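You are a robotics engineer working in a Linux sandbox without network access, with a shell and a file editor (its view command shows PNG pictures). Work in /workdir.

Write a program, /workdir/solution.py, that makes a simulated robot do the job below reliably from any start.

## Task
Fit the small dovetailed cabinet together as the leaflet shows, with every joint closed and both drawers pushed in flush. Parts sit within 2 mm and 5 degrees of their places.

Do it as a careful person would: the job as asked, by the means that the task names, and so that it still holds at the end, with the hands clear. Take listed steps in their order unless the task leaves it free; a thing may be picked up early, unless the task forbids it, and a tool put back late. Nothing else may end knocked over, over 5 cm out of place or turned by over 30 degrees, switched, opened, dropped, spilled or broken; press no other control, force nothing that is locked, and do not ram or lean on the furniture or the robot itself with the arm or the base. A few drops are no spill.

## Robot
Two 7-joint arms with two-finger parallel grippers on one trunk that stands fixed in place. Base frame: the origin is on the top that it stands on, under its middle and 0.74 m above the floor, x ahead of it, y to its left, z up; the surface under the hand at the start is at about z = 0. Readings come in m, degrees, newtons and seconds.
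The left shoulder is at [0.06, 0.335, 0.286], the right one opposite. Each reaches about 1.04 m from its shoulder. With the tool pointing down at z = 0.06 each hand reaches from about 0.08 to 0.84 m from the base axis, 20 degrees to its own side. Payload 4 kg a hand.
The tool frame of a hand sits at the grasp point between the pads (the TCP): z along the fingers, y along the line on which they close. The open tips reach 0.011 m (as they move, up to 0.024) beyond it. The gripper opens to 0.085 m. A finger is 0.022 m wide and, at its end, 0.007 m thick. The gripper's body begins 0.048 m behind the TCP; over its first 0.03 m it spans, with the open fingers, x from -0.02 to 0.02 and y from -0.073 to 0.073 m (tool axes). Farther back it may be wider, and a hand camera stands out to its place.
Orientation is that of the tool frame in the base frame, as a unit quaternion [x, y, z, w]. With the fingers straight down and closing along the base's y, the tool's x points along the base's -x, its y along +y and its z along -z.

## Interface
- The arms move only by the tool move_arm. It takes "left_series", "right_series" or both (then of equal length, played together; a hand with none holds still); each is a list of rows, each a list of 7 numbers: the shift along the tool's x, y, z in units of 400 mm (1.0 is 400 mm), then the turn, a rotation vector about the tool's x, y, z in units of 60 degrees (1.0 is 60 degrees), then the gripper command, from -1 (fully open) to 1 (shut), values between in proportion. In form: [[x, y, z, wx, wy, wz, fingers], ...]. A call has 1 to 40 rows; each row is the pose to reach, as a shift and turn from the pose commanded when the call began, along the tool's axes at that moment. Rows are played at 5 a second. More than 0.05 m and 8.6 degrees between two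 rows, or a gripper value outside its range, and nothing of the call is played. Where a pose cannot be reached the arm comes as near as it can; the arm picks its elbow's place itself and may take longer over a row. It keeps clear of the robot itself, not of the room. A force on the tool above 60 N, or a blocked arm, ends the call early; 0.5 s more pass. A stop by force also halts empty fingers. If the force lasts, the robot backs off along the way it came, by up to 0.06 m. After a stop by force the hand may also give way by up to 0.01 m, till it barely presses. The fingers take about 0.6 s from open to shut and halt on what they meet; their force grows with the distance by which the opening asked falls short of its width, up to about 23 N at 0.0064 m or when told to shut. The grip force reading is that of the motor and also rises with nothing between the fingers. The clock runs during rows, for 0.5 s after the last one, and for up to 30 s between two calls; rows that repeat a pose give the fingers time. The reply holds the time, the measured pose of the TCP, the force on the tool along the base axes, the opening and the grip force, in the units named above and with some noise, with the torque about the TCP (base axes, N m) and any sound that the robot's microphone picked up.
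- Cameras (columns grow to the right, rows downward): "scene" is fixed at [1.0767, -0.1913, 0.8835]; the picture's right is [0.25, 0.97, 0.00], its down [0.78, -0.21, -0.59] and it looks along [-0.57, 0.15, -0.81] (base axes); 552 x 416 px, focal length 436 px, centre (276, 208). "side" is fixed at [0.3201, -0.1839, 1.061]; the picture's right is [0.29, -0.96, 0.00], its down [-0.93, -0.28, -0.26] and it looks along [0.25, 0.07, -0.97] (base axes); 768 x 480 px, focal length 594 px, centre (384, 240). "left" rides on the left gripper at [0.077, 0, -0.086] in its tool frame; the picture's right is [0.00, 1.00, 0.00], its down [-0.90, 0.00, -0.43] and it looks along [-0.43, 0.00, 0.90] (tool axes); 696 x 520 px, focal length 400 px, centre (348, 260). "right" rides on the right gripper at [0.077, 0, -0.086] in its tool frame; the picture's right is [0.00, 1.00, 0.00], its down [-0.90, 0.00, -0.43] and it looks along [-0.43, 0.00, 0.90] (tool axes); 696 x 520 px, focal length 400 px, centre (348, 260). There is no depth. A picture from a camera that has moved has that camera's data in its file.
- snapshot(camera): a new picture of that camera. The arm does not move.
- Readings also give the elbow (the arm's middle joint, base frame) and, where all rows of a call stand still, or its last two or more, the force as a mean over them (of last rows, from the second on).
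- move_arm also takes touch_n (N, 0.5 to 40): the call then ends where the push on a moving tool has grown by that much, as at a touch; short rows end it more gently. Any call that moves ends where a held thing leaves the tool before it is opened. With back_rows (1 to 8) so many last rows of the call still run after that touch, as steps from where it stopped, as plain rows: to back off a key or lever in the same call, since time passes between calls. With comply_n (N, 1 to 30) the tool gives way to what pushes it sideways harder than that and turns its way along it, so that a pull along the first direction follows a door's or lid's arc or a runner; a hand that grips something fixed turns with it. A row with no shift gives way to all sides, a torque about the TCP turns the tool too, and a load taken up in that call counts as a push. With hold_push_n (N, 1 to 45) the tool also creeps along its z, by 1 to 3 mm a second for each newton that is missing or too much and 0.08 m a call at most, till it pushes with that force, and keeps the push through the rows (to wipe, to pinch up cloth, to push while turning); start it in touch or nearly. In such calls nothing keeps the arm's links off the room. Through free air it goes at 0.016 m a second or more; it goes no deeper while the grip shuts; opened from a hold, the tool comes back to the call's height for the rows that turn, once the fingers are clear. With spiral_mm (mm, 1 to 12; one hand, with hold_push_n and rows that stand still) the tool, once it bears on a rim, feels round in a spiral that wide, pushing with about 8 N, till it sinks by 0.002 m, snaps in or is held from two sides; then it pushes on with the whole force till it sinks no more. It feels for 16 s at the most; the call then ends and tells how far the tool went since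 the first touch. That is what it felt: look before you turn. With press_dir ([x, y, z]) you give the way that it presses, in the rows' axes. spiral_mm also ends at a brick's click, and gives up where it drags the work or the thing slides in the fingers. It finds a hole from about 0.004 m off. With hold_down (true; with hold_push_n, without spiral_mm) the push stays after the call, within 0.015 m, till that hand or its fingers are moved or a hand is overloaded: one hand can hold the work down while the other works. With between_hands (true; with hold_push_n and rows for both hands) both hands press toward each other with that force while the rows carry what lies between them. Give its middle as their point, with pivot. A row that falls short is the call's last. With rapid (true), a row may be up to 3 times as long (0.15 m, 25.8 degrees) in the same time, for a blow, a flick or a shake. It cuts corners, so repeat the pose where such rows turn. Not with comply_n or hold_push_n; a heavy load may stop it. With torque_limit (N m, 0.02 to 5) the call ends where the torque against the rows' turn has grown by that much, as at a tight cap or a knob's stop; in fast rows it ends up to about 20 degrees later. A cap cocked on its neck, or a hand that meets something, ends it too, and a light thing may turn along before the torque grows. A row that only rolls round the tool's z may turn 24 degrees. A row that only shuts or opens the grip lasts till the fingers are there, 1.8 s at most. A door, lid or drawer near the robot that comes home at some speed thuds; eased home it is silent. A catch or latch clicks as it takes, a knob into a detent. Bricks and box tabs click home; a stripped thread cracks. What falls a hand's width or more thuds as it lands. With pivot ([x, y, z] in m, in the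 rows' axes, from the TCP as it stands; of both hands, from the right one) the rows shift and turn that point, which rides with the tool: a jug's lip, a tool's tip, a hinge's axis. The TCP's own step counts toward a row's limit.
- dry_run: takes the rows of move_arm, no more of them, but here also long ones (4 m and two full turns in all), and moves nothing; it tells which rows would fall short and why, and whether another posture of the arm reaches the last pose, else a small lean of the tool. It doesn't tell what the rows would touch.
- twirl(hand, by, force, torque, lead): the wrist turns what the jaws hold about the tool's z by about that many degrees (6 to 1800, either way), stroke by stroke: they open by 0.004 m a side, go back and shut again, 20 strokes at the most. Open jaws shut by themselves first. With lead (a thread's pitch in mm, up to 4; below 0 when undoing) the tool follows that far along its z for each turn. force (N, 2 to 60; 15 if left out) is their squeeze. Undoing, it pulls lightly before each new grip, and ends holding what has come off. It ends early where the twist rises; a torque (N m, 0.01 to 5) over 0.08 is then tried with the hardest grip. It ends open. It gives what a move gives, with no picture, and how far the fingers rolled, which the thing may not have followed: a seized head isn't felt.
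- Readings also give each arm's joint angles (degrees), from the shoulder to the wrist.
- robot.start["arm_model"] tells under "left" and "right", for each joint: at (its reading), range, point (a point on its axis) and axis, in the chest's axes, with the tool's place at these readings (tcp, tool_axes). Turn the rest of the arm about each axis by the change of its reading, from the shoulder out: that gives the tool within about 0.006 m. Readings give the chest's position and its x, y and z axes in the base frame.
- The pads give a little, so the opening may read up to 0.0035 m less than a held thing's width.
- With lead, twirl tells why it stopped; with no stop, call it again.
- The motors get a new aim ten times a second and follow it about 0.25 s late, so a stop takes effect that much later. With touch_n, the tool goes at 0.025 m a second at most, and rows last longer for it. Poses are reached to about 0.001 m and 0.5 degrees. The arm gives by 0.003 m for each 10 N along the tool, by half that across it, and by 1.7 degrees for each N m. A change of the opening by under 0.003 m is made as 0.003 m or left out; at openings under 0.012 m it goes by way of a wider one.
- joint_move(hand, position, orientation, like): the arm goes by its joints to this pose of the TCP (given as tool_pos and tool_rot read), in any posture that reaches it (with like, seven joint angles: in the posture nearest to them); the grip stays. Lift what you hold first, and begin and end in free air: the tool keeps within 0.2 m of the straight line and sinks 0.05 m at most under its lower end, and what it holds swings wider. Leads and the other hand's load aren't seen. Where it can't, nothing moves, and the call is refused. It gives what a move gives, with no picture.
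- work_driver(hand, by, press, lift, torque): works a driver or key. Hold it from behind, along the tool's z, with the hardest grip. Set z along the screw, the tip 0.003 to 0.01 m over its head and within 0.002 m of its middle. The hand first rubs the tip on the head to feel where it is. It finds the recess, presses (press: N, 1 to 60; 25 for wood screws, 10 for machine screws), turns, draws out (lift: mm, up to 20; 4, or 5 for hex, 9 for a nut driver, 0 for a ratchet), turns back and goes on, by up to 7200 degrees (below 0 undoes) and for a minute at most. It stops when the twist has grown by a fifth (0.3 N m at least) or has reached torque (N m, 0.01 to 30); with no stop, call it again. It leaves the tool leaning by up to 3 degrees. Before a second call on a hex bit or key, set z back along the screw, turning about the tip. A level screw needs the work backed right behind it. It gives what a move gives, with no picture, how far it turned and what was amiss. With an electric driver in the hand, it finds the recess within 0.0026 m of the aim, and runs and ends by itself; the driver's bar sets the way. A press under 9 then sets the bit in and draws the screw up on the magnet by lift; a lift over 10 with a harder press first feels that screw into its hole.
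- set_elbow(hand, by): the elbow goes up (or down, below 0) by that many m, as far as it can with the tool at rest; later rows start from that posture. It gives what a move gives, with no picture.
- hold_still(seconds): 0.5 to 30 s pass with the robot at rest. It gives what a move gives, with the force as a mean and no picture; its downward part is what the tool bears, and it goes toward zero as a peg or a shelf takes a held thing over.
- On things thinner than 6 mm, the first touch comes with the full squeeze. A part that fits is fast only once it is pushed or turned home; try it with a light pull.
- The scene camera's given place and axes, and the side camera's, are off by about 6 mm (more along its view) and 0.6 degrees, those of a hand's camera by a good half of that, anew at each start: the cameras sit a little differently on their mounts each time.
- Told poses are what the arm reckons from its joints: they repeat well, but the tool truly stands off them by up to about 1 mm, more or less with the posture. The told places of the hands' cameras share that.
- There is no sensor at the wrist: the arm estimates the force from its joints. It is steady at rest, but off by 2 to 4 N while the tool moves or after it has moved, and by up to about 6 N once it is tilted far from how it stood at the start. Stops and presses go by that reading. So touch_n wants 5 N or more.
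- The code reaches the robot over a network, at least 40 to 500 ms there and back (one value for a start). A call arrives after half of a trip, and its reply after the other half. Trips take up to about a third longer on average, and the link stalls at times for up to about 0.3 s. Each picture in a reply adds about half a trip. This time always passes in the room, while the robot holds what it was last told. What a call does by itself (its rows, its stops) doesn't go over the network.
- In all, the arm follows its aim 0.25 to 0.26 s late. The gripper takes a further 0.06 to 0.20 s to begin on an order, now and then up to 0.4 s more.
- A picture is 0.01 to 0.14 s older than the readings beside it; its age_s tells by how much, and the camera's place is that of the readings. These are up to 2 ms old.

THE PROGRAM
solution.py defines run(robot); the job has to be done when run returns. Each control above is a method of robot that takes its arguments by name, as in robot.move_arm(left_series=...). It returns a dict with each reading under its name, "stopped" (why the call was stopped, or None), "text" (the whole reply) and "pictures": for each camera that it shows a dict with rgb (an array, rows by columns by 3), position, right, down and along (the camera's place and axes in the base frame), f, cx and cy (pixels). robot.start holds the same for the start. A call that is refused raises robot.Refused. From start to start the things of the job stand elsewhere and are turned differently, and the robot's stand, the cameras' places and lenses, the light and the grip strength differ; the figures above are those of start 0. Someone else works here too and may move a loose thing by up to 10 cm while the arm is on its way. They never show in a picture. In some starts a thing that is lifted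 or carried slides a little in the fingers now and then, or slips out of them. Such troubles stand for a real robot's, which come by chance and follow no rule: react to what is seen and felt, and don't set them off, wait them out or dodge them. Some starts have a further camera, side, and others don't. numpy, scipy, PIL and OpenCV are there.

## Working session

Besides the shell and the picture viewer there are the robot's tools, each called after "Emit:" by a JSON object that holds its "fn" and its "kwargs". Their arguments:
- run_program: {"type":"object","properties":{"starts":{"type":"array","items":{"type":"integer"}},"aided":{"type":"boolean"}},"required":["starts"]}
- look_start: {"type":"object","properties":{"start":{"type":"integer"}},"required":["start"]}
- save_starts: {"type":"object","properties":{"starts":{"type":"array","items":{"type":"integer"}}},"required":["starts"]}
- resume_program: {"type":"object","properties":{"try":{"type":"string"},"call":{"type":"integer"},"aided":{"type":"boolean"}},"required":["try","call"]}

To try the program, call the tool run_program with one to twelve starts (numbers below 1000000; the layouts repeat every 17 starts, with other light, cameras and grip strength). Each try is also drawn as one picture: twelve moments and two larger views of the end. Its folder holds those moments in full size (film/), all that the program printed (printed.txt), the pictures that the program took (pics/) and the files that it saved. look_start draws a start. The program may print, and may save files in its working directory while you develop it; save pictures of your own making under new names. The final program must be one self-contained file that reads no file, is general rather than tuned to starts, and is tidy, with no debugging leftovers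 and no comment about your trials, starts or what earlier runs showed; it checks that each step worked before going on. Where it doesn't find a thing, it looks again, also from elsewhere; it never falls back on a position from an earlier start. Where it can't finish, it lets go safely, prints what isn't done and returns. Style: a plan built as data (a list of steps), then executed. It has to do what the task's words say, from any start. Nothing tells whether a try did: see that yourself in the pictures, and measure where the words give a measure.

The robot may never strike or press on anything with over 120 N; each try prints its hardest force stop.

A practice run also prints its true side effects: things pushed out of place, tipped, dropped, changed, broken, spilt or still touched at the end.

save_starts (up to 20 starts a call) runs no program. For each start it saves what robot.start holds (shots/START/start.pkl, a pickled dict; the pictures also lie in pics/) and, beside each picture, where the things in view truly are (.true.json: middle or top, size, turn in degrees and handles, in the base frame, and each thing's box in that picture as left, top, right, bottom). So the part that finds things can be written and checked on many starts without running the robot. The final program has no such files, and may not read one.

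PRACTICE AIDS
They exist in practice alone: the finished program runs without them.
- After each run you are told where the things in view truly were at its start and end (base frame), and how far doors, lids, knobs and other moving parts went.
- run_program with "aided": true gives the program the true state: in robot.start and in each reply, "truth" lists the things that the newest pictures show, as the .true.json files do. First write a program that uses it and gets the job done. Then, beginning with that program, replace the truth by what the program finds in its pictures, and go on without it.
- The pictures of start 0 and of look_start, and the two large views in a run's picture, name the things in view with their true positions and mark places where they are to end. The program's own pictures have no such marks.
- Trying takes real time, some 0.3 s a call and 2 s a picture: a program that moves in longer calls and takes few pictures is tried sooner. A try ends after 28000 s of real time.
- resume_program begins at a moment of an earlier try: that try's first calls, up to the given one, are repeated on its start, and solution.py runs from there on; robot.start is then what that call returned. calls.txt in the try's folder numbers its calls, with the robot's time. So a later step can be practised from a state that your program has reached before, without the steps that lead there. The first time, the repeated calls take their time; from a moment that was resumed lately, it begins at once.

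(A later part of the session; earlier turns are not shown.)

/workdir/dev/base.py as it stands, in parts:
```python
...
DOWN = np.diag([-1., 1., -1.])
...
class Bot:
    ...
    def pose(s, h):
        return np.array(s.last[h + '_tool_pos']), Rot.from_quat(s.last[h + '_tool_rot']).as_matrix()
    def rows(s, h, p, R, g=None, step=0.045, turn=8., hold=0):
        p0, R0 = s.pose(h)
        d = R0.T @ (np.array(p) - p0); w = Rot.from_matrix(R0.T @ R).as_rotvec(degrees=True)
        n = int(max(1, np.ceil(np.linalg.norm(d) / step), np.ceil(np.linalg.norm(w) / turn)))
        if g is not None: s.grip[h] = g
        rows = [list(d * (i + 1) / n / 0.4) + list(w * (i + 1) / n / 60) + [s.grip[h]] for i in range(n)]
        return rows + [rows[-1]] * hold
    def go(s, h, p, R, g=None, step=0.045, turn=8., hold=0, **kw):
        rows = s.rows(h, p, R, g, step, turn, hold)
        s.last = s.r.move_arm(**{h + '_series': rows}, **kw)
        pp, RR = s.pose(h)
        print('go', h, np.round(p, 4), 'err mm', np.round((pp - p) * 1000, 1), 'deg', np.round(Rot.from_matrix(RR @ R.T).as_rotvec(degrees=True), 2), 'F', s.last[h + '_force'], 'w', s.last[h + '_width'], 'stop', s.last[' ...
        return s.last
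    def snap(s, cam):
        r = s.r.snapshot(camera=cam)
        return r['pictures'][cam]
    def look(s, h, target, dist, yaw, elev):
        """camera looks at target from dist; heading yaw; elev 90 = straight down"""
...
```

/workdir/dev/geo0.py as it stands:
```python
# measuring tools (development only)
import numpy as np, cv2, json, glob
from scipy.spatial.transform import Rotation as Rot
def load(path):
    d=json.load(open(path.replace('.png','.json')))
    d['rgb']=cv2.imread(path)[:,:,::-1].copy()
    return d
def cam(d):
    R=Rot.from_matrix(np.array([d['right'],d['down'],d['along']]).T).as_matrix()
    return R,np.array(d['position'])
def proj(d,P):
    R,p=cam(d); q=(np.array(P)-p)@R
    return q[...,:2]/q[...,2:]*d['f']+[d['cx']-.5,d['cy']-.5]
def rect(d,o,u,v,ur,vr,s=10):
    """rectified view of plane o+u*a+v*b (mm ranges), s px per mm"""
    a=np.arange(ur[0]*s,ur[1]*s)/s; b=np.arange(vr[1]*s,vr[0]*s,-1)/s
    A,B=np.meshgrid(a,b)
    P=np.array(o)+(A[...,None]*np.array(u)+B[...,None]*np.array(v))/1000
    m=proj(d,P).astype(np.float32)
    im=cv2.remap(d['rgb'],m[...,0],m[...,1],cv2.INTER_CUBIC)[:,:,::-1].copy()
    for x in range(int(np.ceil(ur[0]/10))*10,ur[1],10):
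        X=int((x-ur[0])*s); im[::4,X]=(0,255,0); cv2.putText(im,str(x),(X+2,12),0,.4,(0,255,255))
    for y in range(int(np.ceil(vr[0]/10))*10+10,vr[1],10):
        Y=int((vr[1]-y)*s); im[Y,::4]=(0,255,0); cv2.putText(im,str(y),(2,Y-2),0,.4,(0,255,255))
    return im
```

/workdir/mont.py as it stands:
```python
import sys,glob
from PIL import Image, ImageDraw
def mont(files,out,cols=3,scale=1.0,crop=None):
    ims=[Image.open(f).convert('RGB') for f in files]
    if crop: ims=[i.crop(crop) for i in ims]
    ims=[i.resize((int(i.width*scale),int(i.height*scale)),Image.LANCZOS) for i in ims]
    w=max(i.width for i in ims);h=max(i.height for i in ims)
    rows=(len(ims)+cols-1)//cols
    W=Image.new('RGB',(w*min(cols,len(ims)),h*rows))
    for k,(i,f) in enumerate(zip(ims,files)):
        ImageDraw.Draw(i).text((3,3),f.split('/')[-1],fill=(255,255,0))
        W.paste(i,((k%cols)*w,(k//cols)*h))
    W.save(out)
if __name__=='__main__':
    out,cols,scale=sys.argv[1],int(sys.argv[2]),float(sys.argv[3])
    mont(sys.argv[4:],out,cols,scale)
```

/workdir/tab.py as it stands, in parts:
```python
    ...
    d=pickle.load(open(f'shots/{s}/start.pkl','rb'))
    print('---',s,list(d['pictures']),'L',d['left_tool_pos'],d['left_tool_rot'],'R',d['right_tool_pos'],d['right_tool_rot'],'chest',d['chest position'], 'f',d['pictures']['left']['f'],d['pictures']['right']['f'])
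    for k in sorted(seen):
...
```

View /tmp/a.png

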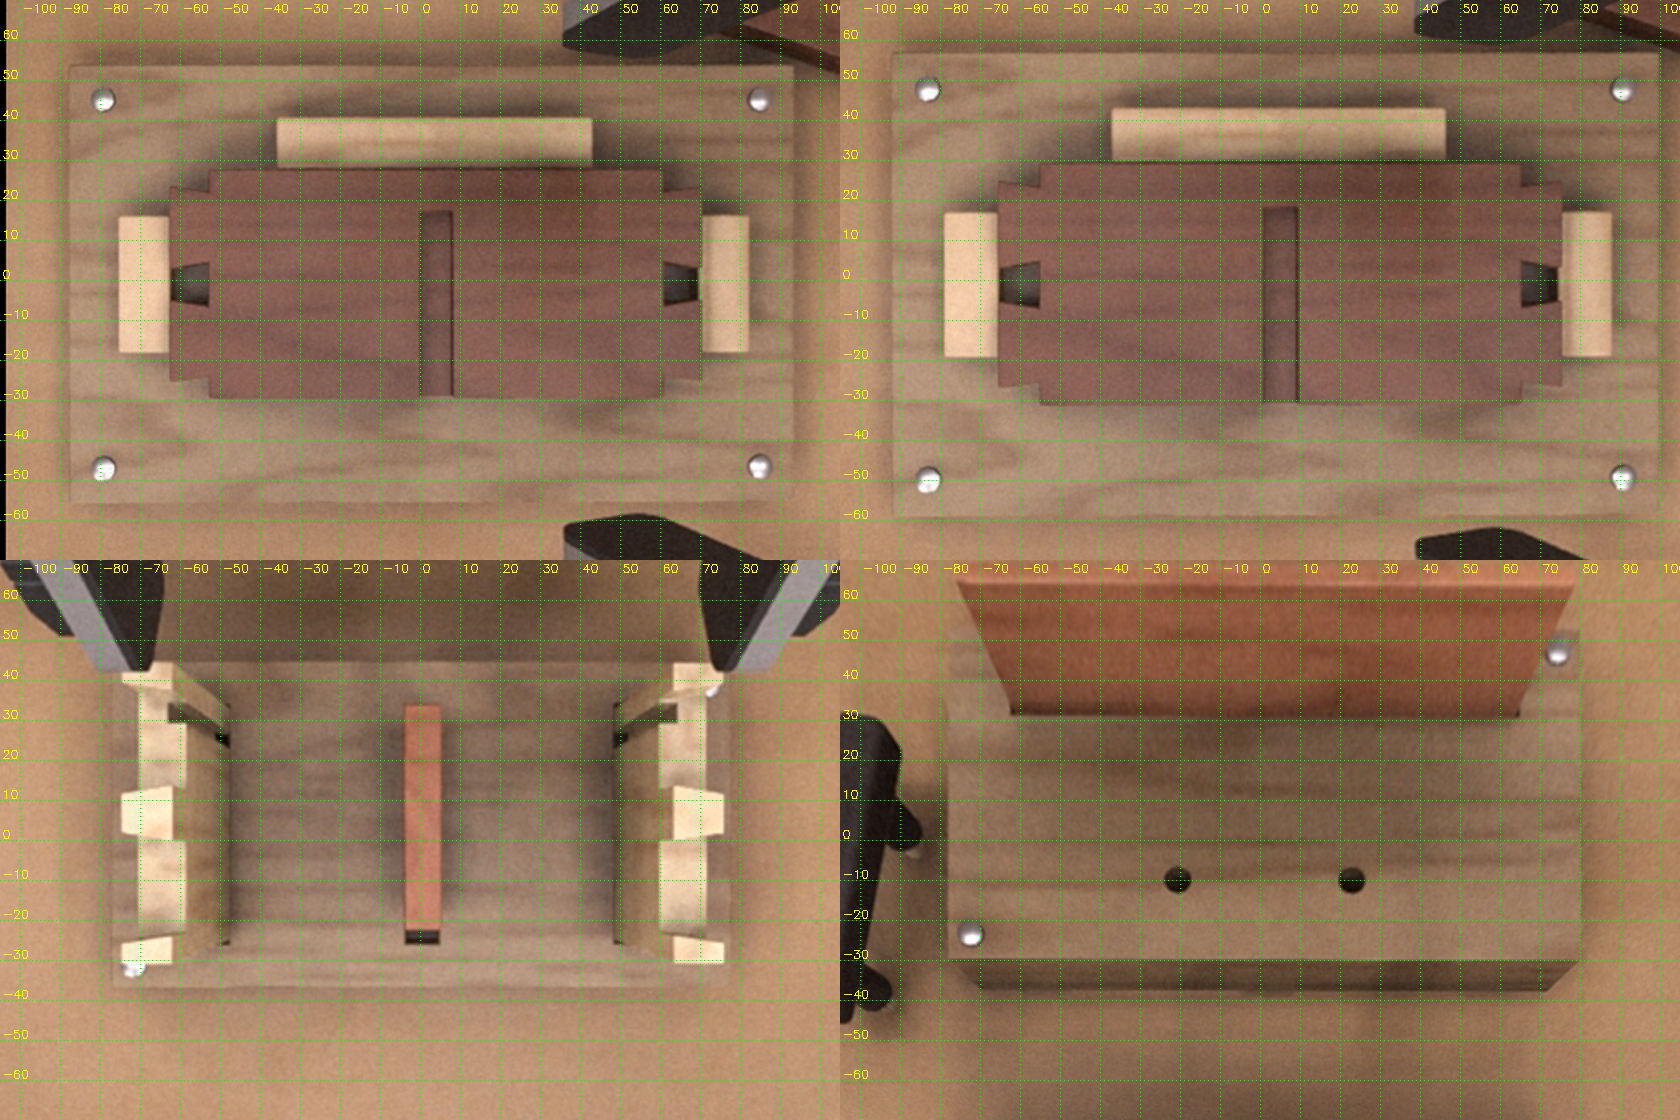

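```bash
cd /workdir; cat > dev/dims.py <<'E'
# development only: fit dimensions + camera from close-ups
import sys; sys.path.insert(0,'/workdir/dev')
from geo0 import *
from scipy.optimize import least_squares
def Rz(d): return Rot.from_euler('z',d,degrees=True).as_matrix()
def prism(poly,z0,z1,mat,smooth=False,axes=(0,1,2),top=None):
    poly=np.array(poly,float); n=len(poly); top=poly if top is None else np.array(top,float)
    v=np.zeros((2*n,3)); v[:n,list(axes[:2])]=poly; v[n:,list(axes[:2])]=top; v[:n,axes[2]]=z0; v[n:,axes[2]]=z1
    return dict(v=v/1000,n=n,mat=mat,smooth=smooth)
def box(x0,x1,y0,y1,z0,z1,mat): return prism([(x0,y0),(x1,y0),(x1,y1),(x0,y1)],z0,z1,mat)
def circ(x,y,r,n=12): return [(x+r*np.cos(a),y+r*np.sin(a)) for a in (np.arange(n)+.5)*2*np.pi/n]
def planes(s):
    v,n=s['v'],s['n']; c=v.mean(0); out=[]
    F=[(0,1,2),(n,n+1,n+2)]+[(i,(i+1)%n,n+i) for i in range(n)]
    for a,b,d in F:
        m=np.cross(v[b]-v[a],v[d]-v[a]); m/=np.linalg.norm(m)
        if m@(v[a]-c)<0: m=-m
        out.append([*m,m@v[a]])
    return np.array(out)
def pack(S):
    P=[planes(s) for s in S]; m=max(map(len,P))
    return np.array([np.vstack([p,np.repeat(p[:1],m-len(p),0)]) for p in P])
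def samples(S,step=.002):
    PL=pack(S); mats=np.array([hash(s['mat'])%9973+1 for s in S]); rows=[]; off=0
    for k,s in enumerate(S):
        v,n=s['v'],s['n']
        E=[(i,(i+1)%n,0,2+i) for i in range(n)]+[(n+i,n+(i+1)%n,1,2+i) for i in range(n)]+[(i,n+i,2+(i-1)%n,2+i) for i in range(n)]
        for a,b,f,g in E:
            L=np.linalg.norm(v[b]-v[a])
            if L<.0008: continue
            m=max(1,int((L-.001)/step)); ts=.5+(np.arange(m)-(m-1)/2)*step/L
            for t in ts: rows.append((off+a,off+b,t,k,f,g,s['smooth'] and f>=2))
        off+=len(v)
    r=np.array(rows); V=np.vstack([s['v'] for s in S]); a,b=r[:,0].astype(int),r[:,1].astype(int); t=r[:,2]
    X=V[a]+(V[b]-V[a])*t[:,None]; T=V[b]-V[a]; T/=np.linalg.norm(T,axis=1)[:,None]
    k=r[:,3].astype(int); n1=PL[k,r[:,4].astype(int),:3]; n2=PL[k,r[:,5].astype(int),:3]
    u=np.cross(T,n1); lab=[]
    for an in (np.arange(8)+.5)*np.pi/4:
        Q=X+1e-4*(np.cos(an)*n1+np.sin(an)*u)
        ins=((np.einsum('spi,ni->nsp',PL[...,:3],Q)-PL[...,3])<0).all(2)
        last=len(S)-1-np.argmax(ins[:,::-1],1)
        lab.append(np.where(ins.any(1),mats[last],0))
    lab=np.array(lab).T; air=(lab==0).sum(1); same=np.array([len(set(l[l>0]))<=1 for l in lab])
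    keep=(air>0)&(air<8)&~((air==4)&same)|(r[:,6]>0)&(air>0)
    return dict(a=a[keep],b=b[keep],t=t[keep],n1=n1[keep],n2=n2[keep],sil=r[keep,6]>0,PL=PL,k=k[keep])
def pts(S,sm):
    V=np.vstack([s['v'] for s in S]); d=V[sm['b']]-V[sm['a']]
    return V[sm['a']]+d*sm['t'][:,None], d/np.linalg.norm(d,axis=1)[:,None]
def hidden(PL,X,c):
    num=PL[...,3]-3e-5-np.einsum('spi,ni->nsp',PL[...,:3],X); den=np.einsum('spi,ni->nsp',PL[...,:3],c-X)
    t=num/np.where(abs(den)<1e-12,1e-12,den)
    lo=np.where(den<0,t,0).max(2).clip(0); hi=np.where(den>=0,t,1).min(2).clip(None,1)
    return (hi-lo>1e-4).any(1)
def board(D,top):
    S=[];g=D['gw']/2;X=D['bx']
    zg=(-5+D['gd'],5) if top else (-5,5-D['gd'])
    S+=[box(-X,-g,-30,30,-5,5,'w'),box(g,X,-30,30,-5,5,'w'),box(-g,g,D['gy'],30,-5,5,'w'),box(-g,g,-30,D['gy'],*zg,'w')]
    for sx in(-1,1):
        for sy in(-1,1):
            S.append(prism([(sx*X,sy*D['t1']),(sx*70,sy*D['t2']),(sx*70,sy*D['t4']),(sx*X,sy*D['t3'])],-5,5,'w'))
    if top:
        S+=[prism(circ(s*D['hx'],0,D['hr']),4,5.02,'d') for s in(-1,1)]
    return S
def jig(D):
    z=D['jz'];S=[box(-D['jx'],D['jx'],-D['jy0'],D['jy1'],0,z,'p')]
    for s in(-1,1): S.append(box(s*D['sx0'],s*D['sx1'],-D['sy'],D['sy'],z,D['sz'],'m'))
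    S.append(box(-D['kx'],D['kx'],D['ky0'],D['ky1'],z,D['kz'],'m'))
    return S
def side(D):
    h,H,w,t=D['sh'],D['sH'],D['sw'],D['st']
    S=[box(-t,t,-w,D['sg0'],-h,h,'m'),box(-t,t,D['sg1'],w,-h,h,'m'),box(-t+D['sgd'],t,D['sg0'],D['sg1'],-h,h,'m')]
    for z in((h,H),(-H,-h)):
        S.append(prism([(-t,-D['p1']),(t,-D['p2']),(t,D['p2']),(-t,D['p1'])],*z,'m'))
        for s in(-1,1): S.append(prism([(-t,s*D['p3']),(t,s*D['p4']),(t,s*w),(-t,s*w)],*z,'m'))
    return S
def divider(D): return [box(-D['dt'],D['dt'],-D['dw'],D['dw'],-D['dh'],D['dh'],'r')]
def back(D): return [box(-D['bl'],D['bl'],-D['bt'],D['bt'],-20,20,'r')]
def rack1(D): return [box(-D['r1x'],D['r1x'],-D['r1y'],D['r1y'],0,D['r1z'],'p')]
def rack2(D): return [box(-D['r2x'],D['r2x'],-D['r2y0'],D['r2y1'],0,D['r2z'],'p')]+[prism(circ(s*D['r2hx'],D['r2hy'],D['r2hr']),5,D['r2z']+.02,'d') for s in(-1,1)]
def drawer(D):
    w,h,f,b,t=D['ww'],D['wh'],D['wf'],D['wb'],D['wt']; F=f+D['wft'];c=D['wc']
    S=[box(-D['wfw'],D['wfw'],f,F,-h,h,'r'),box(-w+t,w-t,b-D['wbt'],b,-h,h,'m'),box(-w+t,w-t,F,b-D['wbt'],-h,-h+4,'m')]
    for s in(-1,1): S.append(prism([(s*w,F),(s*w,b-c),(s*(w-c),b),(s*(w-t),b),(s*(w-t),F)],-h,h,'m'))
    S.append(prism(circ(0,D['nz'],D['nr']),D['ny0'],D['ny1'],'b',True,(0,2,1)))
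    S.append(prism(circ(0,D['nz'],D['nr2']),D['ny1'],f,'b',True,(0,2,1)))
    return S
def handle(D):
    S=[box(-D['hl'],D['hl'],-D['hw'],D['hw'],D['hz0'],D['hz1'],'k')]
    for s in(-1,1): S+=[prism(circ(s*D['hpx'],0,D['hpr']),D['hz2'],D['hz0'],'k',True),prism(circ(s*D['hpx'],0,3),-14.5,D['hz2'],'m',True)]
    return S
D0=dict(gw=8.6,gd=3,gy=19,bx=60,t1=5.8,t2=4.4,t3=24.2,t4=25.6,hx=22,hr=3.3,jz=9,jx=102,jy0=61,jy1=61,sx0=70.4,sx1=83,sy=18,sz=17,kx=42,ky0=30.4,ky1=43,kz=17,
 sh=20,sH=29.5,sw=30,st=5,sg0=20,sg1=24.5,sgd=4,p1=5.5,p2=4.1,p3=24.5,p4=25.9,dt=4,dw=24.5,dh=23,bl=63.5,bt=2,r1x=79,r1y=42,r1z=16,r2x=79,r2y0=64,r2y1=20,r2z=16,r2hx=22,r2hy=-44,r2hr=3.3,
 ww=27.5,wfw=27.5,wh=19.5,wf=-18,wb=31,wt=4,wbt=4,wft=6,wc=1,nz=0,nr=5.5,nr2=2.5,ny0=-31,ny1=-25,hl=36,hw=6,hz0=3,hz1=14.5,hz2=-6.5,hpx=22,hpr=5)
MODELS={'bottom':lambda D:board(D,0),'top':lambda D:board(D,1),'jig':jig,'side':side,'divider':divider,'back':back,'rack1':rack1,'rack2':rack2,'drawer':drawer,'handle':handle}
def fmask(d):
    m=np.zeros(d['rgb'].shape[:2],np.uint8)
    for s in(1,-1):
        p=np.array([(175,325),(215,328),(228,385),(180,505),(175,520),(0,520),(0,450),(70,440),(125,370)])
        if s<0:p[:,0]=690-p[:,0]
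        cv2.fillPoly(m,[p],1)
    return m
def project(d,c,X):
    R,p=cam(d); p=p+R@c[:3]/1000; R=R@Rot.from_rotvec(c[3:6],degrees=True).as_matrix()
    q=(X-p)@R; u=q[:,:2]/q[:,2:]; u=u*(1+c[7]*.01*(u**2).sum(1,keepdims=True))
    return u*d['f']*(1+c[6]*.01)+[d['cx']-.5,d['cy']-.5],p,q[:,2]
def measure(d,uv,n,r):
    if 'fl' not in d: d['fl']=cv2.GaussianBlur(d['rgb'].astype(np.float32),(0,0),.6)
    s=np.arange(-r-1,r+1.01,.5); t=np.stack([-n[:,1],n[:,0]],1); prof=0
    for k in(-2,-1,0,1,2):
        m=(uv[:,None]+k*t[:,None]+s[None,:,None]*n[:,None]).astype(np.float32)
        prof=prof+cv2.remap(d['fl'],m[...,0],m[...,1],cv2.INTER_CUBIC)/5
    G=prof[:,2:]-prof[:,:-2]; g=np.linalg.norm(G,axis=2); s=s[1:-1]
    pk=np.zeros_like(g); pk[:,1:-1]=(g[:,1:-1]>=g[:,:-2])&(g[:,1:-1]>g[:,2:])
    sc=pk*np.sqrt(g)*np.exp(-.5*(s/(.7*r))**2); i=sc.argmax(1).clip(1,len(s)-2); I=np.arange(len(i))
    a,b,c=g[I,i-1],g[I,i],g[I,i+1]; o=s[i]+.25*(a-c)/np.minimum(a-2*b+c,-1e-6)
    lum=prof.mean(2); con=(lum[I,np.minimum(i+4,len(s)+1)]-lum[I,np.maximum(i-2,0)])/(lum[I,np.minimum(i+4,len(s)+1)]+lum[I,np.maximum(i-2,0)]+1)
    return o,b*(sc.max(1)>0),con
def fit(sets,D,free,ranges,verbose=True,camfree=8):
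    """sets: list of dict(pics=[...], objs=[dict(model,R,t,dof)], c=array(9))"""
    for r in ranges:
        SM={m:samples(MODELS[m](D)) for m in {o['model'] for s in sets for o in s['objs']}}
        C=[]
        for si,s in enumerate(sets):
            for d in s['pics']:
                if 'mask' not in d: d['mask']=fmask(d)
                al=[]
                for oi,o in enumerate(s['objs']):
                    sm=SM[o['model']]; X,T=pts(MODELS[o['model']](D),sm); W=X@o['R'].T+o['t']
                    uv,p,z=project(d,s['c'],W); ok=(z>.03)&(z<.3)&(uv>8).all(1)&(uv<[688,512]).all(1)
                    v=(p-W)@o['R']; ok&=~sm['sil']|((v*sm['n1']).sum(1)*(v*sm['n2']).sum(1)<0)
                    i=np.where(ok)[0]; i=i[d['mask'][uv[i,1].astype(int),uv[i,0].astype(int)]==0]
                    for o2 in s['objs']:
                        if len(i): i=i[~hidden(SM[o2['model']]['PL'],(W[i]-o2['t'])@o2['R'],(p-o2['t'])@o2['R'])]
                    if not len(i): continue
                    t=project(d,s['c'],W[i]+1e-4*T[i]@o['R'].T)[0]-uv[i]; L=np.linalg.norm(t,axis=1); t/=L[:,None]
                    g=L>.05
                    al.append((oi,i[g],uv[i][g],np.stack([t[:,1],-t[:,0]],1)[g]))
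                if not al: continue
                U=np.vstack([a[2] for a in al]); d['draw']=U; d['got']=[]
                for oi,i,uv,n in al:
                    if not len(i): continue
                    df=U[None]-uv[:,None]; dn=abs((df*n[:,None]).sum(2)); dt=abs(df[...,0]*n[:,None,1]-df[...,1]*n[:,None,0])
                    clear=~((dn>.3)&(dn<3.5)&(dt<3.2)).any(1)
                    o,g,con=measure(d,uv,n,r); k=clear&(g>4)
                    C.append((si,d,oi,i[k],uv[k]+o[k,None]*n[k],n[k],np.minimum(g[k]/15,1),con[k])); d['got'].append(C[-1][4])
        def unpack(x):
            D2=dict(D); k=0
            for f in free: D2[f]=D[f]+x[k]; k+=1
            out=[]
            for s in sets:
                c=s['c'].copy(); c[:camfree]+=x[k:k+camfree]; k+=camfree; c[8]+=x[k]; k+=1; ps=[]
                for o in s['objs']:
                    e=np.zeros(6); e[o['dof']]=x[k:k+len(o['dof'])]; k+=len(o['dof'])
                    ps.append((Rot.from_rotvec(e[3:],degrees=True).as_matrix()@o['R'],o['t']+e[:3]/1000))
                js={}
                for d in s['pics']: js[id(d)]=x[k:k+6]; k+=6
                out.append((c,ps,js))
            return D2,out,k
        def res(x):
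            D2,out,_=unpack(x); P={m:pts(MODELS[m](D2),SM[m])[0] for m in SM}; rr=[]
            for si,d,oi,i,uv,n,w,con in C:
                c,ps,js=out[si]; R,t=ps[oi]; c=c.copy(); c[:6]+=js[id(d)]
                e=((project(d,c,P[sets[si]['objs'][oi]['model']][i]@R.T+t)[0]-uv)*n).sum(1)-c[8]*con
                sg=max(r/5,.3); rr.append(w*np.sign(e)*sg*np.sqrt(np.log1p((e/sg)**2)))
            for c,ps,js in out:
                for j in js.values(): rr.append(j*np.array([5,5,5,20,20,20])*(1 if r<4 else 5))
                rr.append(c[6:]*(.01 if r<4 else 10))
            rr.append(x[:len(free)]*.3)
            return np.concatenate(rr)
        nx=unpack(np.zeros(5000))[2]
        sol=least_squares(res,np.zeros(nx),method='lm',max_nfev=nx*5,diff_step=None)
        D,out,_=unpack(sol.x)
        for s,(c,ps,js) in zip(sets,out):
            s['c']=c; s['js']=js
            for o,(R,t) in zip(s['objs'],ps): o['R'],o['t']=R,t
        if verbose: print('range',r,'n',len(sol.fun),'rms',np.sqrt(np.mean(sol.fun**2)).round(3),[np.round(s['c'],2) for s in sets],flush=True)
    return D
def overlay(d,scale=3):
    im=cv2.resize(d['rgb'][:,:,::-1],None,fx=scale,fy=scale,interpolation=cv2.INTER_CUBIC)
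    for u in d.get('draw',[]): cv2.circle(im,tuple(np.round(((u+.5)*scale-.5)*16).astype(int).tolist()),16,(0,255,0),-1,cv2.LINE_AA,4)
    return im
def objs0():
    def o(m,t,yaw=0,dof=(0,1,5),R=np.eye(3)): return dict(model=m,t=np.array(t,float),R=Rz(yaw)@R,dof=list(dof))
    return [o('jig',[.53,.045,0]),o('bottom',[.53,.045,.014],dof=(0,1,2,5)),o('top',[.632,.143,.005],161),o('rack1',[.3,-.035,0]),o('rack2',[.3,.117,0]),
      o('side',[.355,-.035,.0355],dof=range(6)),o('side',[.245,-.035,.0355],dof=range(6),R=np.diag([-1.,1,-1])),o('divider',[.3,-.035,.029],dof=range(6)),o('back',[.3,.117,.028],dof=range(6)),
      o('drawer',[.639,-.089,.0195],141),o('handle',[.198,.071,.0145],-100)]
E
cat > /tmp/t.py <<'E'
import sys,pickle; sys.path.insert(0,'/workdir/dev')
from dims import *
np.set_printoptions(suppress=True,linewidth=200)
F=sorted(glob.glob('runs/004_start0/pics/*right.png'))[1:]
pics=[load(f) for f in F]; pics=[pics[i] for i in (0,1,2,3,7,8,9,10,11,12,13,14,15,16,17,18,19)]
O=objs0()
S=[dict(pics=pics,objs=[dict(o,dof=[]) for o in O if o['model'] in('bottom','side','divider','top','drawer','back','handle')],c=np.array([2.,-2,-8,0,0,0,0,0,0]))]
D=fit(S,D0,[],[12,8,5,4])
pickle.dump(S[0]['c'],open('/tmp/c.pkl','wb'))
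S[0]['objs']=[dict(o,dof=[]) for o in O]; fit(S,D0,[],[4])
cv2.imwrite('/tmp/a.png',np.vstack([np.hstack([overlay(pics[i],1.4) for i in r]) for r in ((0,5),(9,14))]))
E
time python3 /tmp/t.py
```

```text
range 12 n 7233 rms 1.646 [array([ 1.04, -4.41, -8.98, -0.4 , -0.02,  0.03,  0.29, -0.06,  0.64])]
range 8 n 7283 rms 1.091 [array([ 0.98, -4.68, -8.76, -0.43, -0.03,  0.02,  0.14, -0.02,  0.62])]
range 5 n 7180 rms 0.793 [array([ 0.94, -4.74, -8.56, -0.44, -0.04,  0.03,  0.06, -0.04,  0.54])]
range 4 n 7067 rms 0.681 [array([ 0.87, -4.78, -8.47, -0.45, -0.03,  0.03,  0.03, -0.07,  0.49])]
range 4 n 12621 rms 0.764 [array([ 0.14, -4.57, -9.02, -0.32,  0.19,  0.01,  0.26,  0.04,  0.43])]
real	1m46.621s
user	1m29.888s
sys	0m1.060s
```

View /tmp/a.png

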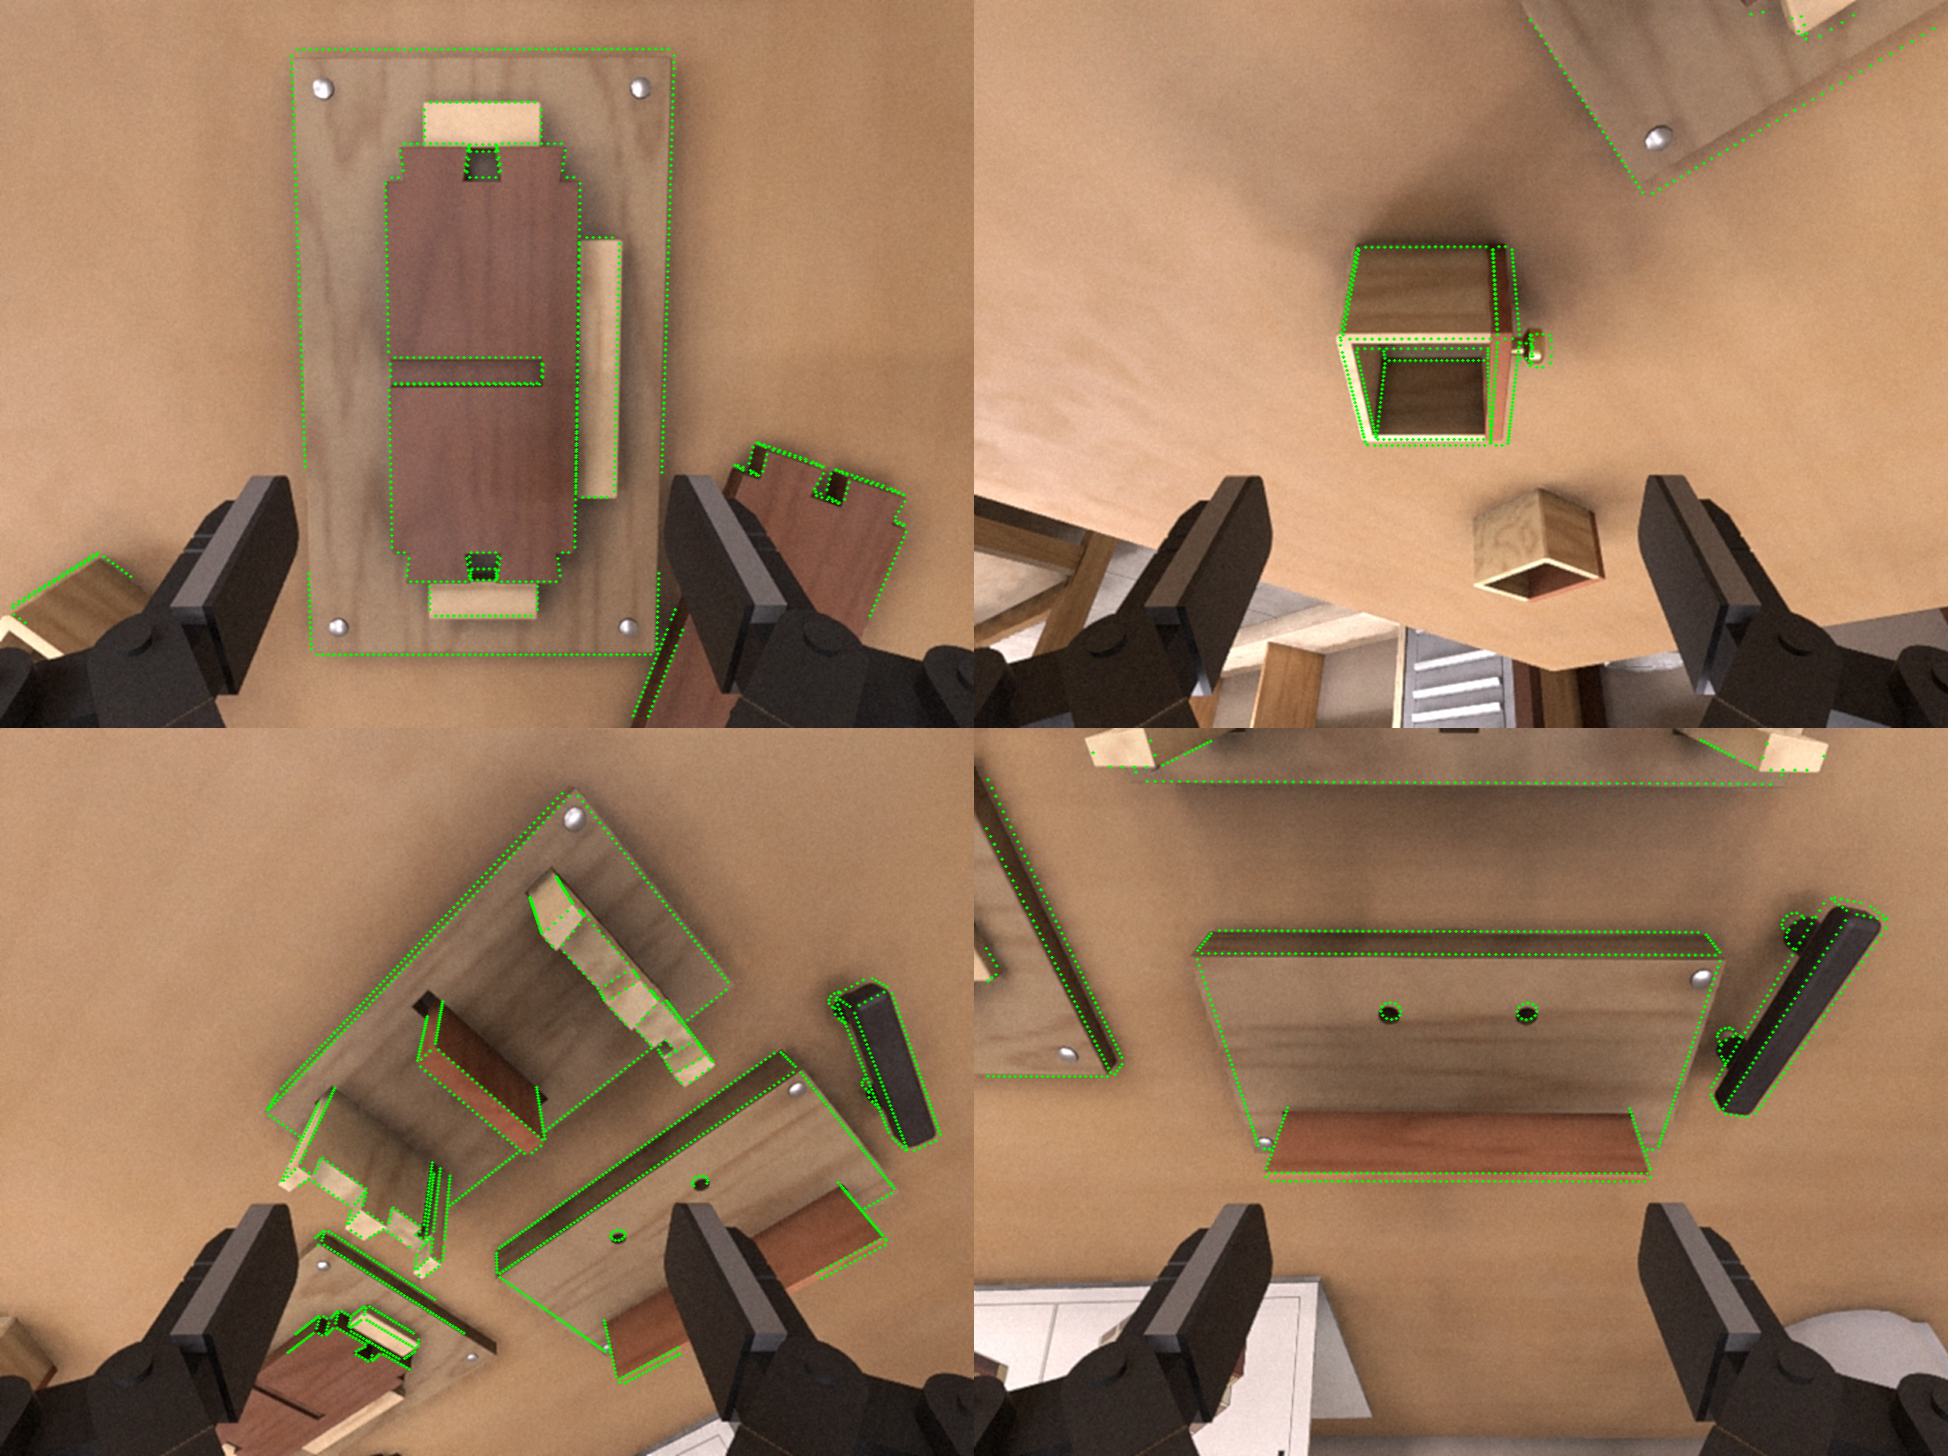

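```bash
cd /workdir; cat > /tmp/t.py <<'E'
import pickle,numpy as np,glob
from scipy.spatial.transform import Rotation as Rot
np.set_printoptions(suppress=True,linewidth=200,precision=4)
for s in (0,1,7):
  d=pickle.load(open(f'shots/{s}/start.pkl','rb'))
  for h in ('left','right'):
    m=d['arm_model'][h]; P=np.array(m['point']+[m['tcp']]); A=np.array(m['axis']+m['tool_axes']); q=np.radians(m['at'])
    for j in range(6,-1,-1):
        R=Rot.from_rotvec(-q[j]*A[j]/np.linalg.norm(A[j])).as_matrix()
        P[j+1:]=(P[j+1:]-P[j])@R.T+P[j]; A[j+1:]=A[j+1:]@R.T
    if s==0: print(h);print(np.hstack([P[:7],A[:7]])); print(P[7],A[7:])
    else: print(P[7])
    p=d['pictures'][h]; R=Rot.from_quat(d[h+'_tool_rot']).as_matrix()
    print('cam in tool',R.T@(p['position']-d[h+'_tool_pos']),R.T@p['along'])
E
python3 /tmp/t.py; python3 mont.py /tmp/a.png 3 1.2 shots/{2,6,7,9,5,11}/pics/000_scene.png
```

```text
left
[[ 0.06    0.33   -0.1283  0.      0.     -1.    ]
 [ 0.06    0.3354 -0.      0.      1.      0.    ]
 [ 0.0599  0.3417  0.2104 -0.0001 -0.      1.    ]
 [ 0.0599  0.3354  0.4208 -0.0001  1.     -0.    ]
 [ 0.0599  0.329   0.6293 -0.     -0.      1.    ]
 [ 0.0599  0.3288  0.7352 -0.0002  1.     -0.    ]
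 [ 0.06    0.3287  0.9026 -0.0001  0.      1.    ]]
[0.06   0.3287 1.0447] [[-1.     -0.0002 -0.0001]
 [ 0.0002 -1.      0.    ]
 [-0.0001  0.      1.    ]]
cam in tool [ 0.0765 -0.0008 -0.0873] [-0.43    0.0001  0.9029]
right
[[ 0.06   -0.33   -0.1283  0.      0.      1.    ]
 [ 0.06   -0.3354  0.      0.0001  1.      0.    ]
 [ 0.06   -0.3418  0.2104 -0.      0.     -1.    ]
 [ 0.06   -0.3353  0.4208  0.0002  1.      0.    ]
 [ 0.06   -0.329   0.6292 -0.0001 -0.     -1.    ]
 [ 0.0601 -0.3288  0.7352  0.0002  1.     -0.    ]
 [ 0.0601 -0.3286  0.9026 -0.0001  0.0001 -1.    ]]
[ 0.0601 -0.3286  1.0447] [[-1.      0.0003  0.0001]
 [-0.0003 -1.     -0.0001]
 [ 0.0001 -0.0001  1.    ]]
cam in tool [ 0.0766  0.0006 -0.0853] [-0.4315  0.0001  0.9021]
[0.06   0.3287 1.0446]
cam in tool [ 0.0776 -0.0001 -0.0865] [-0.4288  0.0001  0.9034]
[ 0.0599 -0.3287  1.0446]
cam in tool [ 0.0767 -0.0001 -0.0857] [-0.4296  0.0002  0.903 ]
[0.0598 0.3286 1.0446]
cam in tool [ 0.0764  0.0005 -0.0871] [-0.4307 -0.0004  0.9025]
[ 0.0601 -0.3286  1.0447]
cam in tool [ 0.0776  0.0004 -0.0851] [-0.4307 -0.0013  0.9025]
```

View /tmp/a.png

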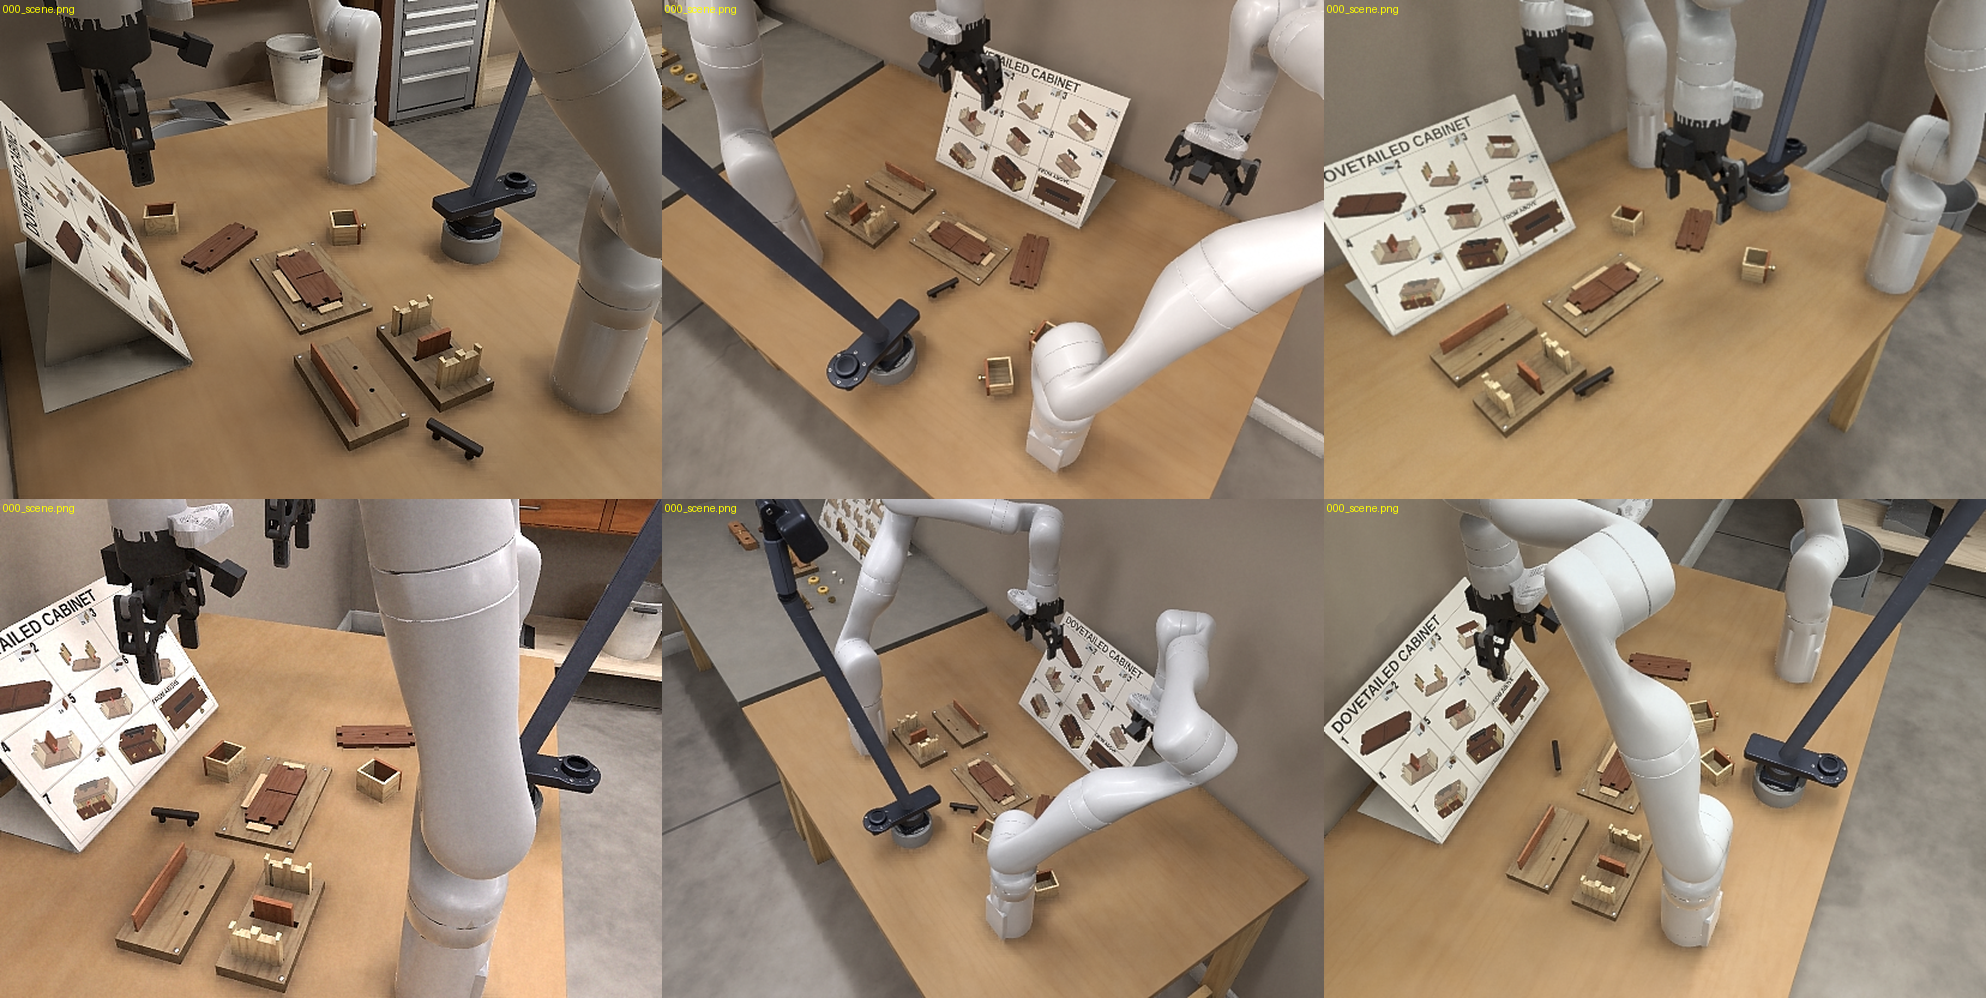

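```bash
cd /workdir; cat > /tmp/t.py <<'E'
import sys; sys.path.insert(0,'/workdir/dev')
from geo0 import *
np.set_printoptions(suppress=True,precision=3)
off={2:(0,0),6:(662,0),7:(1324,0),9:(0,499),5:(662,499),11:(1324,499)}
def ray(s,u,v):
    d=load(f'shots/{s}/pics/000_scene.png'); R,p=cam(d); u=(u-off[s][0])/1.2; v=(v-off[s][1])/1.2
    r=R@[(u-d['cx'])/d['f'],(v-d['cy'])/d['f'],1]; return p,r/np.linalg.norm(r)
def tri(L):
    A=0;b=0
    for x in L:
        p,r=ray(*x); M=np.eye(3)-np.outer(r,r); A=A+M;b=b+M@p
    return np.linalg.solve(A,b)
def on(x,k,val):
    p,r=ray(*x); return p+r*(val-p[k])/r[k]
print('foot',tri([(2,487,198),(6,878,335),(7,1772,165),(9,535,765),(5,908,805),(11,1790,750)]))
print('front',tri([(2,440,205),(6,908,312),(5,932,795),(11,1752,745)]))
print('rear',tri([(2,517,181),(6,846,368),(5,877,818),(11,1830,766),(9,578,768)]))
print('mast',on((5,793,600),1,0),on((11,1980,510),1,0),on((6,665,175),1,0),on((5,790,510),1,0))
print('base',on((2,471,264),2,0),on((2,442,248),2,0),on((11,1775,808),2,0))
print('wall',on((6,1135,170),2,0),on((6,1320,240),2,0),on((6,925,90),2,0),'| 5',on((5,1305,880),2,0),on((5,1160,745),2,0),'| 7',on((7,1590,140),2,0),'| 2',on((2,10,440),2,0))
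print('table', on((6,1260,400),2,0),on((5,745,710),2,0),on((7,1960,235),2,0),on((9,555,660),2,0))
E
python3 /tmp/t.py
cat > dev/kin0.py <<'E'
def ry(a):
    c,s=np.cos(a),np.sin(a); o,z=np.ones_like(a),np.zeros_like(a)
    return np.stack([c,z,s,z,o,z,-s,z,c],-1).reshape(np.shape(a)+(3,3))
def rz(a):
    c,s=np.cos(a),np.sin(a); o,z=np.ones_like(a),np.zeros_like(a)
    return np.stack([c,-s,z,s,c,z,z,z,o],-1).reshape(np.shape(a)+(3,3))
class Kin:
    def __init__(s,start,h):
        m=start['arm_model'][h]; P=np.array(m['point']+[m['tcp']]); A=np.array(m['axis']+m['tool_axes']); q=np.radians(m['at'])
        for j in range(6,-1,-1):
            R=Rot.from_rotvec(-q[j]*A[j]/np.linalg.norm(A[j])).as_matrix()
            P[j+1:]=(P[j+1:]-P[j])@R.T+P[j]; A[j+1:]=A[j+1:]@R.T
        s.P=P+start['chest position']; s.sign=np.sign(A[:7].sum(1)); s.R0=np.round(A[7:].T); s.lim=np.array(m['range'])
        s.S=np.array([*s.P[0,:2],s.P[1,2]]); s.L=np.diff(s.P[[1,3,5,7],2])
    def fk(s,q):
        t=np.radians(q)*s.sign; R=np.eye(3); p=[np.broadcast_to(s.P[0],t.shape[:-1]+(3,))]
        for j in range(7):
            R=R@(ry if j%2 else rz)(t[...,j]); p.append(p[-1]+R@(s.P[j+1]-s.P[j]))
        return np.stack(p,-2),R@s.R0
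    def ik(s,p,R,psi,fs,fw):
        aim=np.broadcast_to(p,psi.shape+(3,)).copy(); a,b,c=s.L
        for _ in range(5):
            v=aim-c*R[...,2]-s.S; d=np.linalg.norm(v,axis=-1,keepdims=True); v=v/d; d=d.clip(a-b+.01,a+b-1e-4)
            side=np.cross([0,0,1.],v); side/=np.linalg.norm(side,axis=-1,keepdims=True); up=np.cross(v,side)
            k=(a*a+d*d-b*b)/(2*a*d); u=k*v+np.sqrt(1-k*k)*(np.cos(psi)[...,None]*up+np.sin(psi)[...,None]*side)
            t1=np.arctan2(fs*u[...,1],fs*u[...,0]); t2=fs*np.arccos(u[...,2].clip(-1,1)); M=rz(t1)@ry(t2)
            f=np.einsum('...ji,...j->...i',M,(d*v-a*u)/b); t3=np.arctan2(f[...,1],f[...,0]); t4=np.arccos(f[...,2].clip(-1,1))
            M=np.swapaxes(M@rz(t3)@ry(t4),-1,-2)@R@s.R0.T
            t5=np.arctan2(fw*M[...,1,2],fw*M[...,0,2]); t6=fw*np.arccos(M[...,2,2].clip(-1,1)); t7=np.arctan2(fw*M[...,2,1],-fw*M[...,2,0])
            q=np.degrees(np.stack([t1,t2,t3,t4,t5,t6,t7],-1))*s.sign
            err=p-s.fk(q)[0][...,7,:]; aim+=err
        margin=np.minimum(q-s.lim[:,0],s.lim[:,1]-q).min(-1)
        return q,np.where(np.linalg.norm(err,axis=-1)<.002,margin,-99)
def jm(b,h,p,R,maxpsi=40):
    k=Kin(b.r.start,h); psi=np.radians(np.arange(-maxpsi,maxpsi+1,5.)); q,m=k.ik(np.array(p,float),R,psi,1,1)
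    sc=np.minimum(m,25)-abs(np.degrees(psi))*.15; i=sc.argmax()
    if m[i]<2: print('no ik',p); return False
    t0=b.last['clock']; w0=time.time()
    try: b.last=b.r.joint_move(hand=h,position=[float(x) for x in p],orientation=Rot.from_matrix(R).as_quat().tolist(),like=q[i].tolist())
    except b.r.Refused as e: print('refused',e,q[i].round()); return False
    pp,RR=b.pose(h)
    print('jm',h,np.round(p,3),'err',np.round((pp-p)*1000,1),'dq',np.round(b.last[h+'_joint angles']-q[i],1),'q',q[i].round(),'dt',round(b.last['clock']-t0,1),b.last['stopped'],'fk',np.round((k.fk(np.array(b.last[h+'_joint angles']))[0][7]-pp)*1000,1),round(time.time()-w0,1))
    return True
E
cat > dev/e1.py <<'E'
np.set_printoptions(suppress=True,linewidth=250)
def run(robot):
    b = Bot(robot); T={}
    for t in robot.start['truth']: T.setdefault(t['name'],[]).append(t)
    def park(h):
        k=Kin(robot.start,h); q=np.array([0,-5,0,60,0,60,b.last[h+'_joint angles'][6]]); P,R=k.fk(q)
        b.last=robot.joint_move(hand=h,position=P[7].tolist(),orientation=Rot.from_matrix(R).as_quat().tolist(),like=q.tolist()); print('park',b.last[h+'_joint angles'],b.last['clock'],b.last['stopped'])
    log=[]
    def v(h,t,d,yaw,el):
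        p,R = b.look(h,t,d,yaw,el)
        if np.linalg.norm(p-b.pose(h)[0])>.12:
            p0,R0=b.pose(h); b.go(h,[p0[0],p0[1],max(p0[2],.2)],R0)
            if not jm(b,h,[p[0],p[1],.2],R): return
        if jm(b,h,p,R):
            b.last=robot.hold_still(seconds=0.5); pic=b.snap(h); pp,RR=b.pose(h)
            print('   cam in tool',np.round(RR.T@(pic['position']-pp)*1000,2),np.round(RR.T@pic['along'],4),np.round((pp-p)*1000,1))
    park('left'); h='right'
    J=T['cabinet bottom'][0]; c=np.array(J['centre'])
    for yaw,el in((-45,80),(-90,50),(-135,80),(180,60),(135,45),(90,85)): v(h,c,.17,yaw,el)
    t=T['cabinet top'][0]
    for yaw,el in((90,40),(90,85),(-90,40),(-90,25),(0,60),(180,60)): v(h,t['centre'],.17,t['yaw']+yaw,el)
    t=[x for x in T['small drawer'] if x['centre'][1]<-.2][0]
    for yaw,el in((90,40),(90,88),(0,35),(45,60),(180,88),(-90,60),(180,35)): v(h,t['centre'],.15,t['yaw']+yaw,el)
    park('right'); h='left'
    t=T['cabinet handle'][0]
    for yaw,el in((90,25),(90,88),(0,45),(45,50),(180,88),(-90,30),(180,35)): v(h,t['centre'],.15,t['yaw']+yaw,el)
    t=T['back panel'][0]
    for yaw,el in((90,45),(0,88),(-90,55),(180,50)): v(h,t['centre'],.17,t['yaw']+yaw,el)
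    t=T['divider'][0]
    for yaw,el in((-90,45),(-45,50),(-135,50),(-90,85)): v(h,t['centre'],.17,t['yaw']+yaw,el)
    p,R=b.pose(h); b.go(h,[p[0],p[1],.2],R)
    jm(b,h,[.35,.15,.15],Rz(90)@DOWN)
    for g in (-1,-.4,0.2,.6,1):
        b.go(h,*b.pose(h),g=g,hold=4); b.snap(h); print(b.last['left_width'])
E
cat dev/base.py dev/kin0.py dev/e1.py > solution.py
```

```text
foot [-0.01  -0.004  0.084]
front [ 0.065 -0.009  0.077]
rear [-0.084 -0.006  0.091]
mast [-0.159  0.     0.697] [-0.149  0.     0.645] [-0.137  0.     0.582] [-0.131  0.     0.843]
base [0.049 0.061 0.   ] [0.066 0.003 0.   ] [-0.009  0.061  0.   ]
wall [ 0.76  -0.142  0.   ] [ 0.805 -0.585  0.   ] [0.696 0.517 0.   ] | 5 [ 0.647 -0.644  0.   ] [ 0.675 -0.148  0.   ] | 7 [ 0.106 -0.498  0.   ] | 2 [0.753 0.096 0.   ]
table [ 0.35  -0.604  0.   ] [-0.199  0.617  0.   ] [-0.156  0.381  0.   ] [-0.079 -0.542  0.   ]
```

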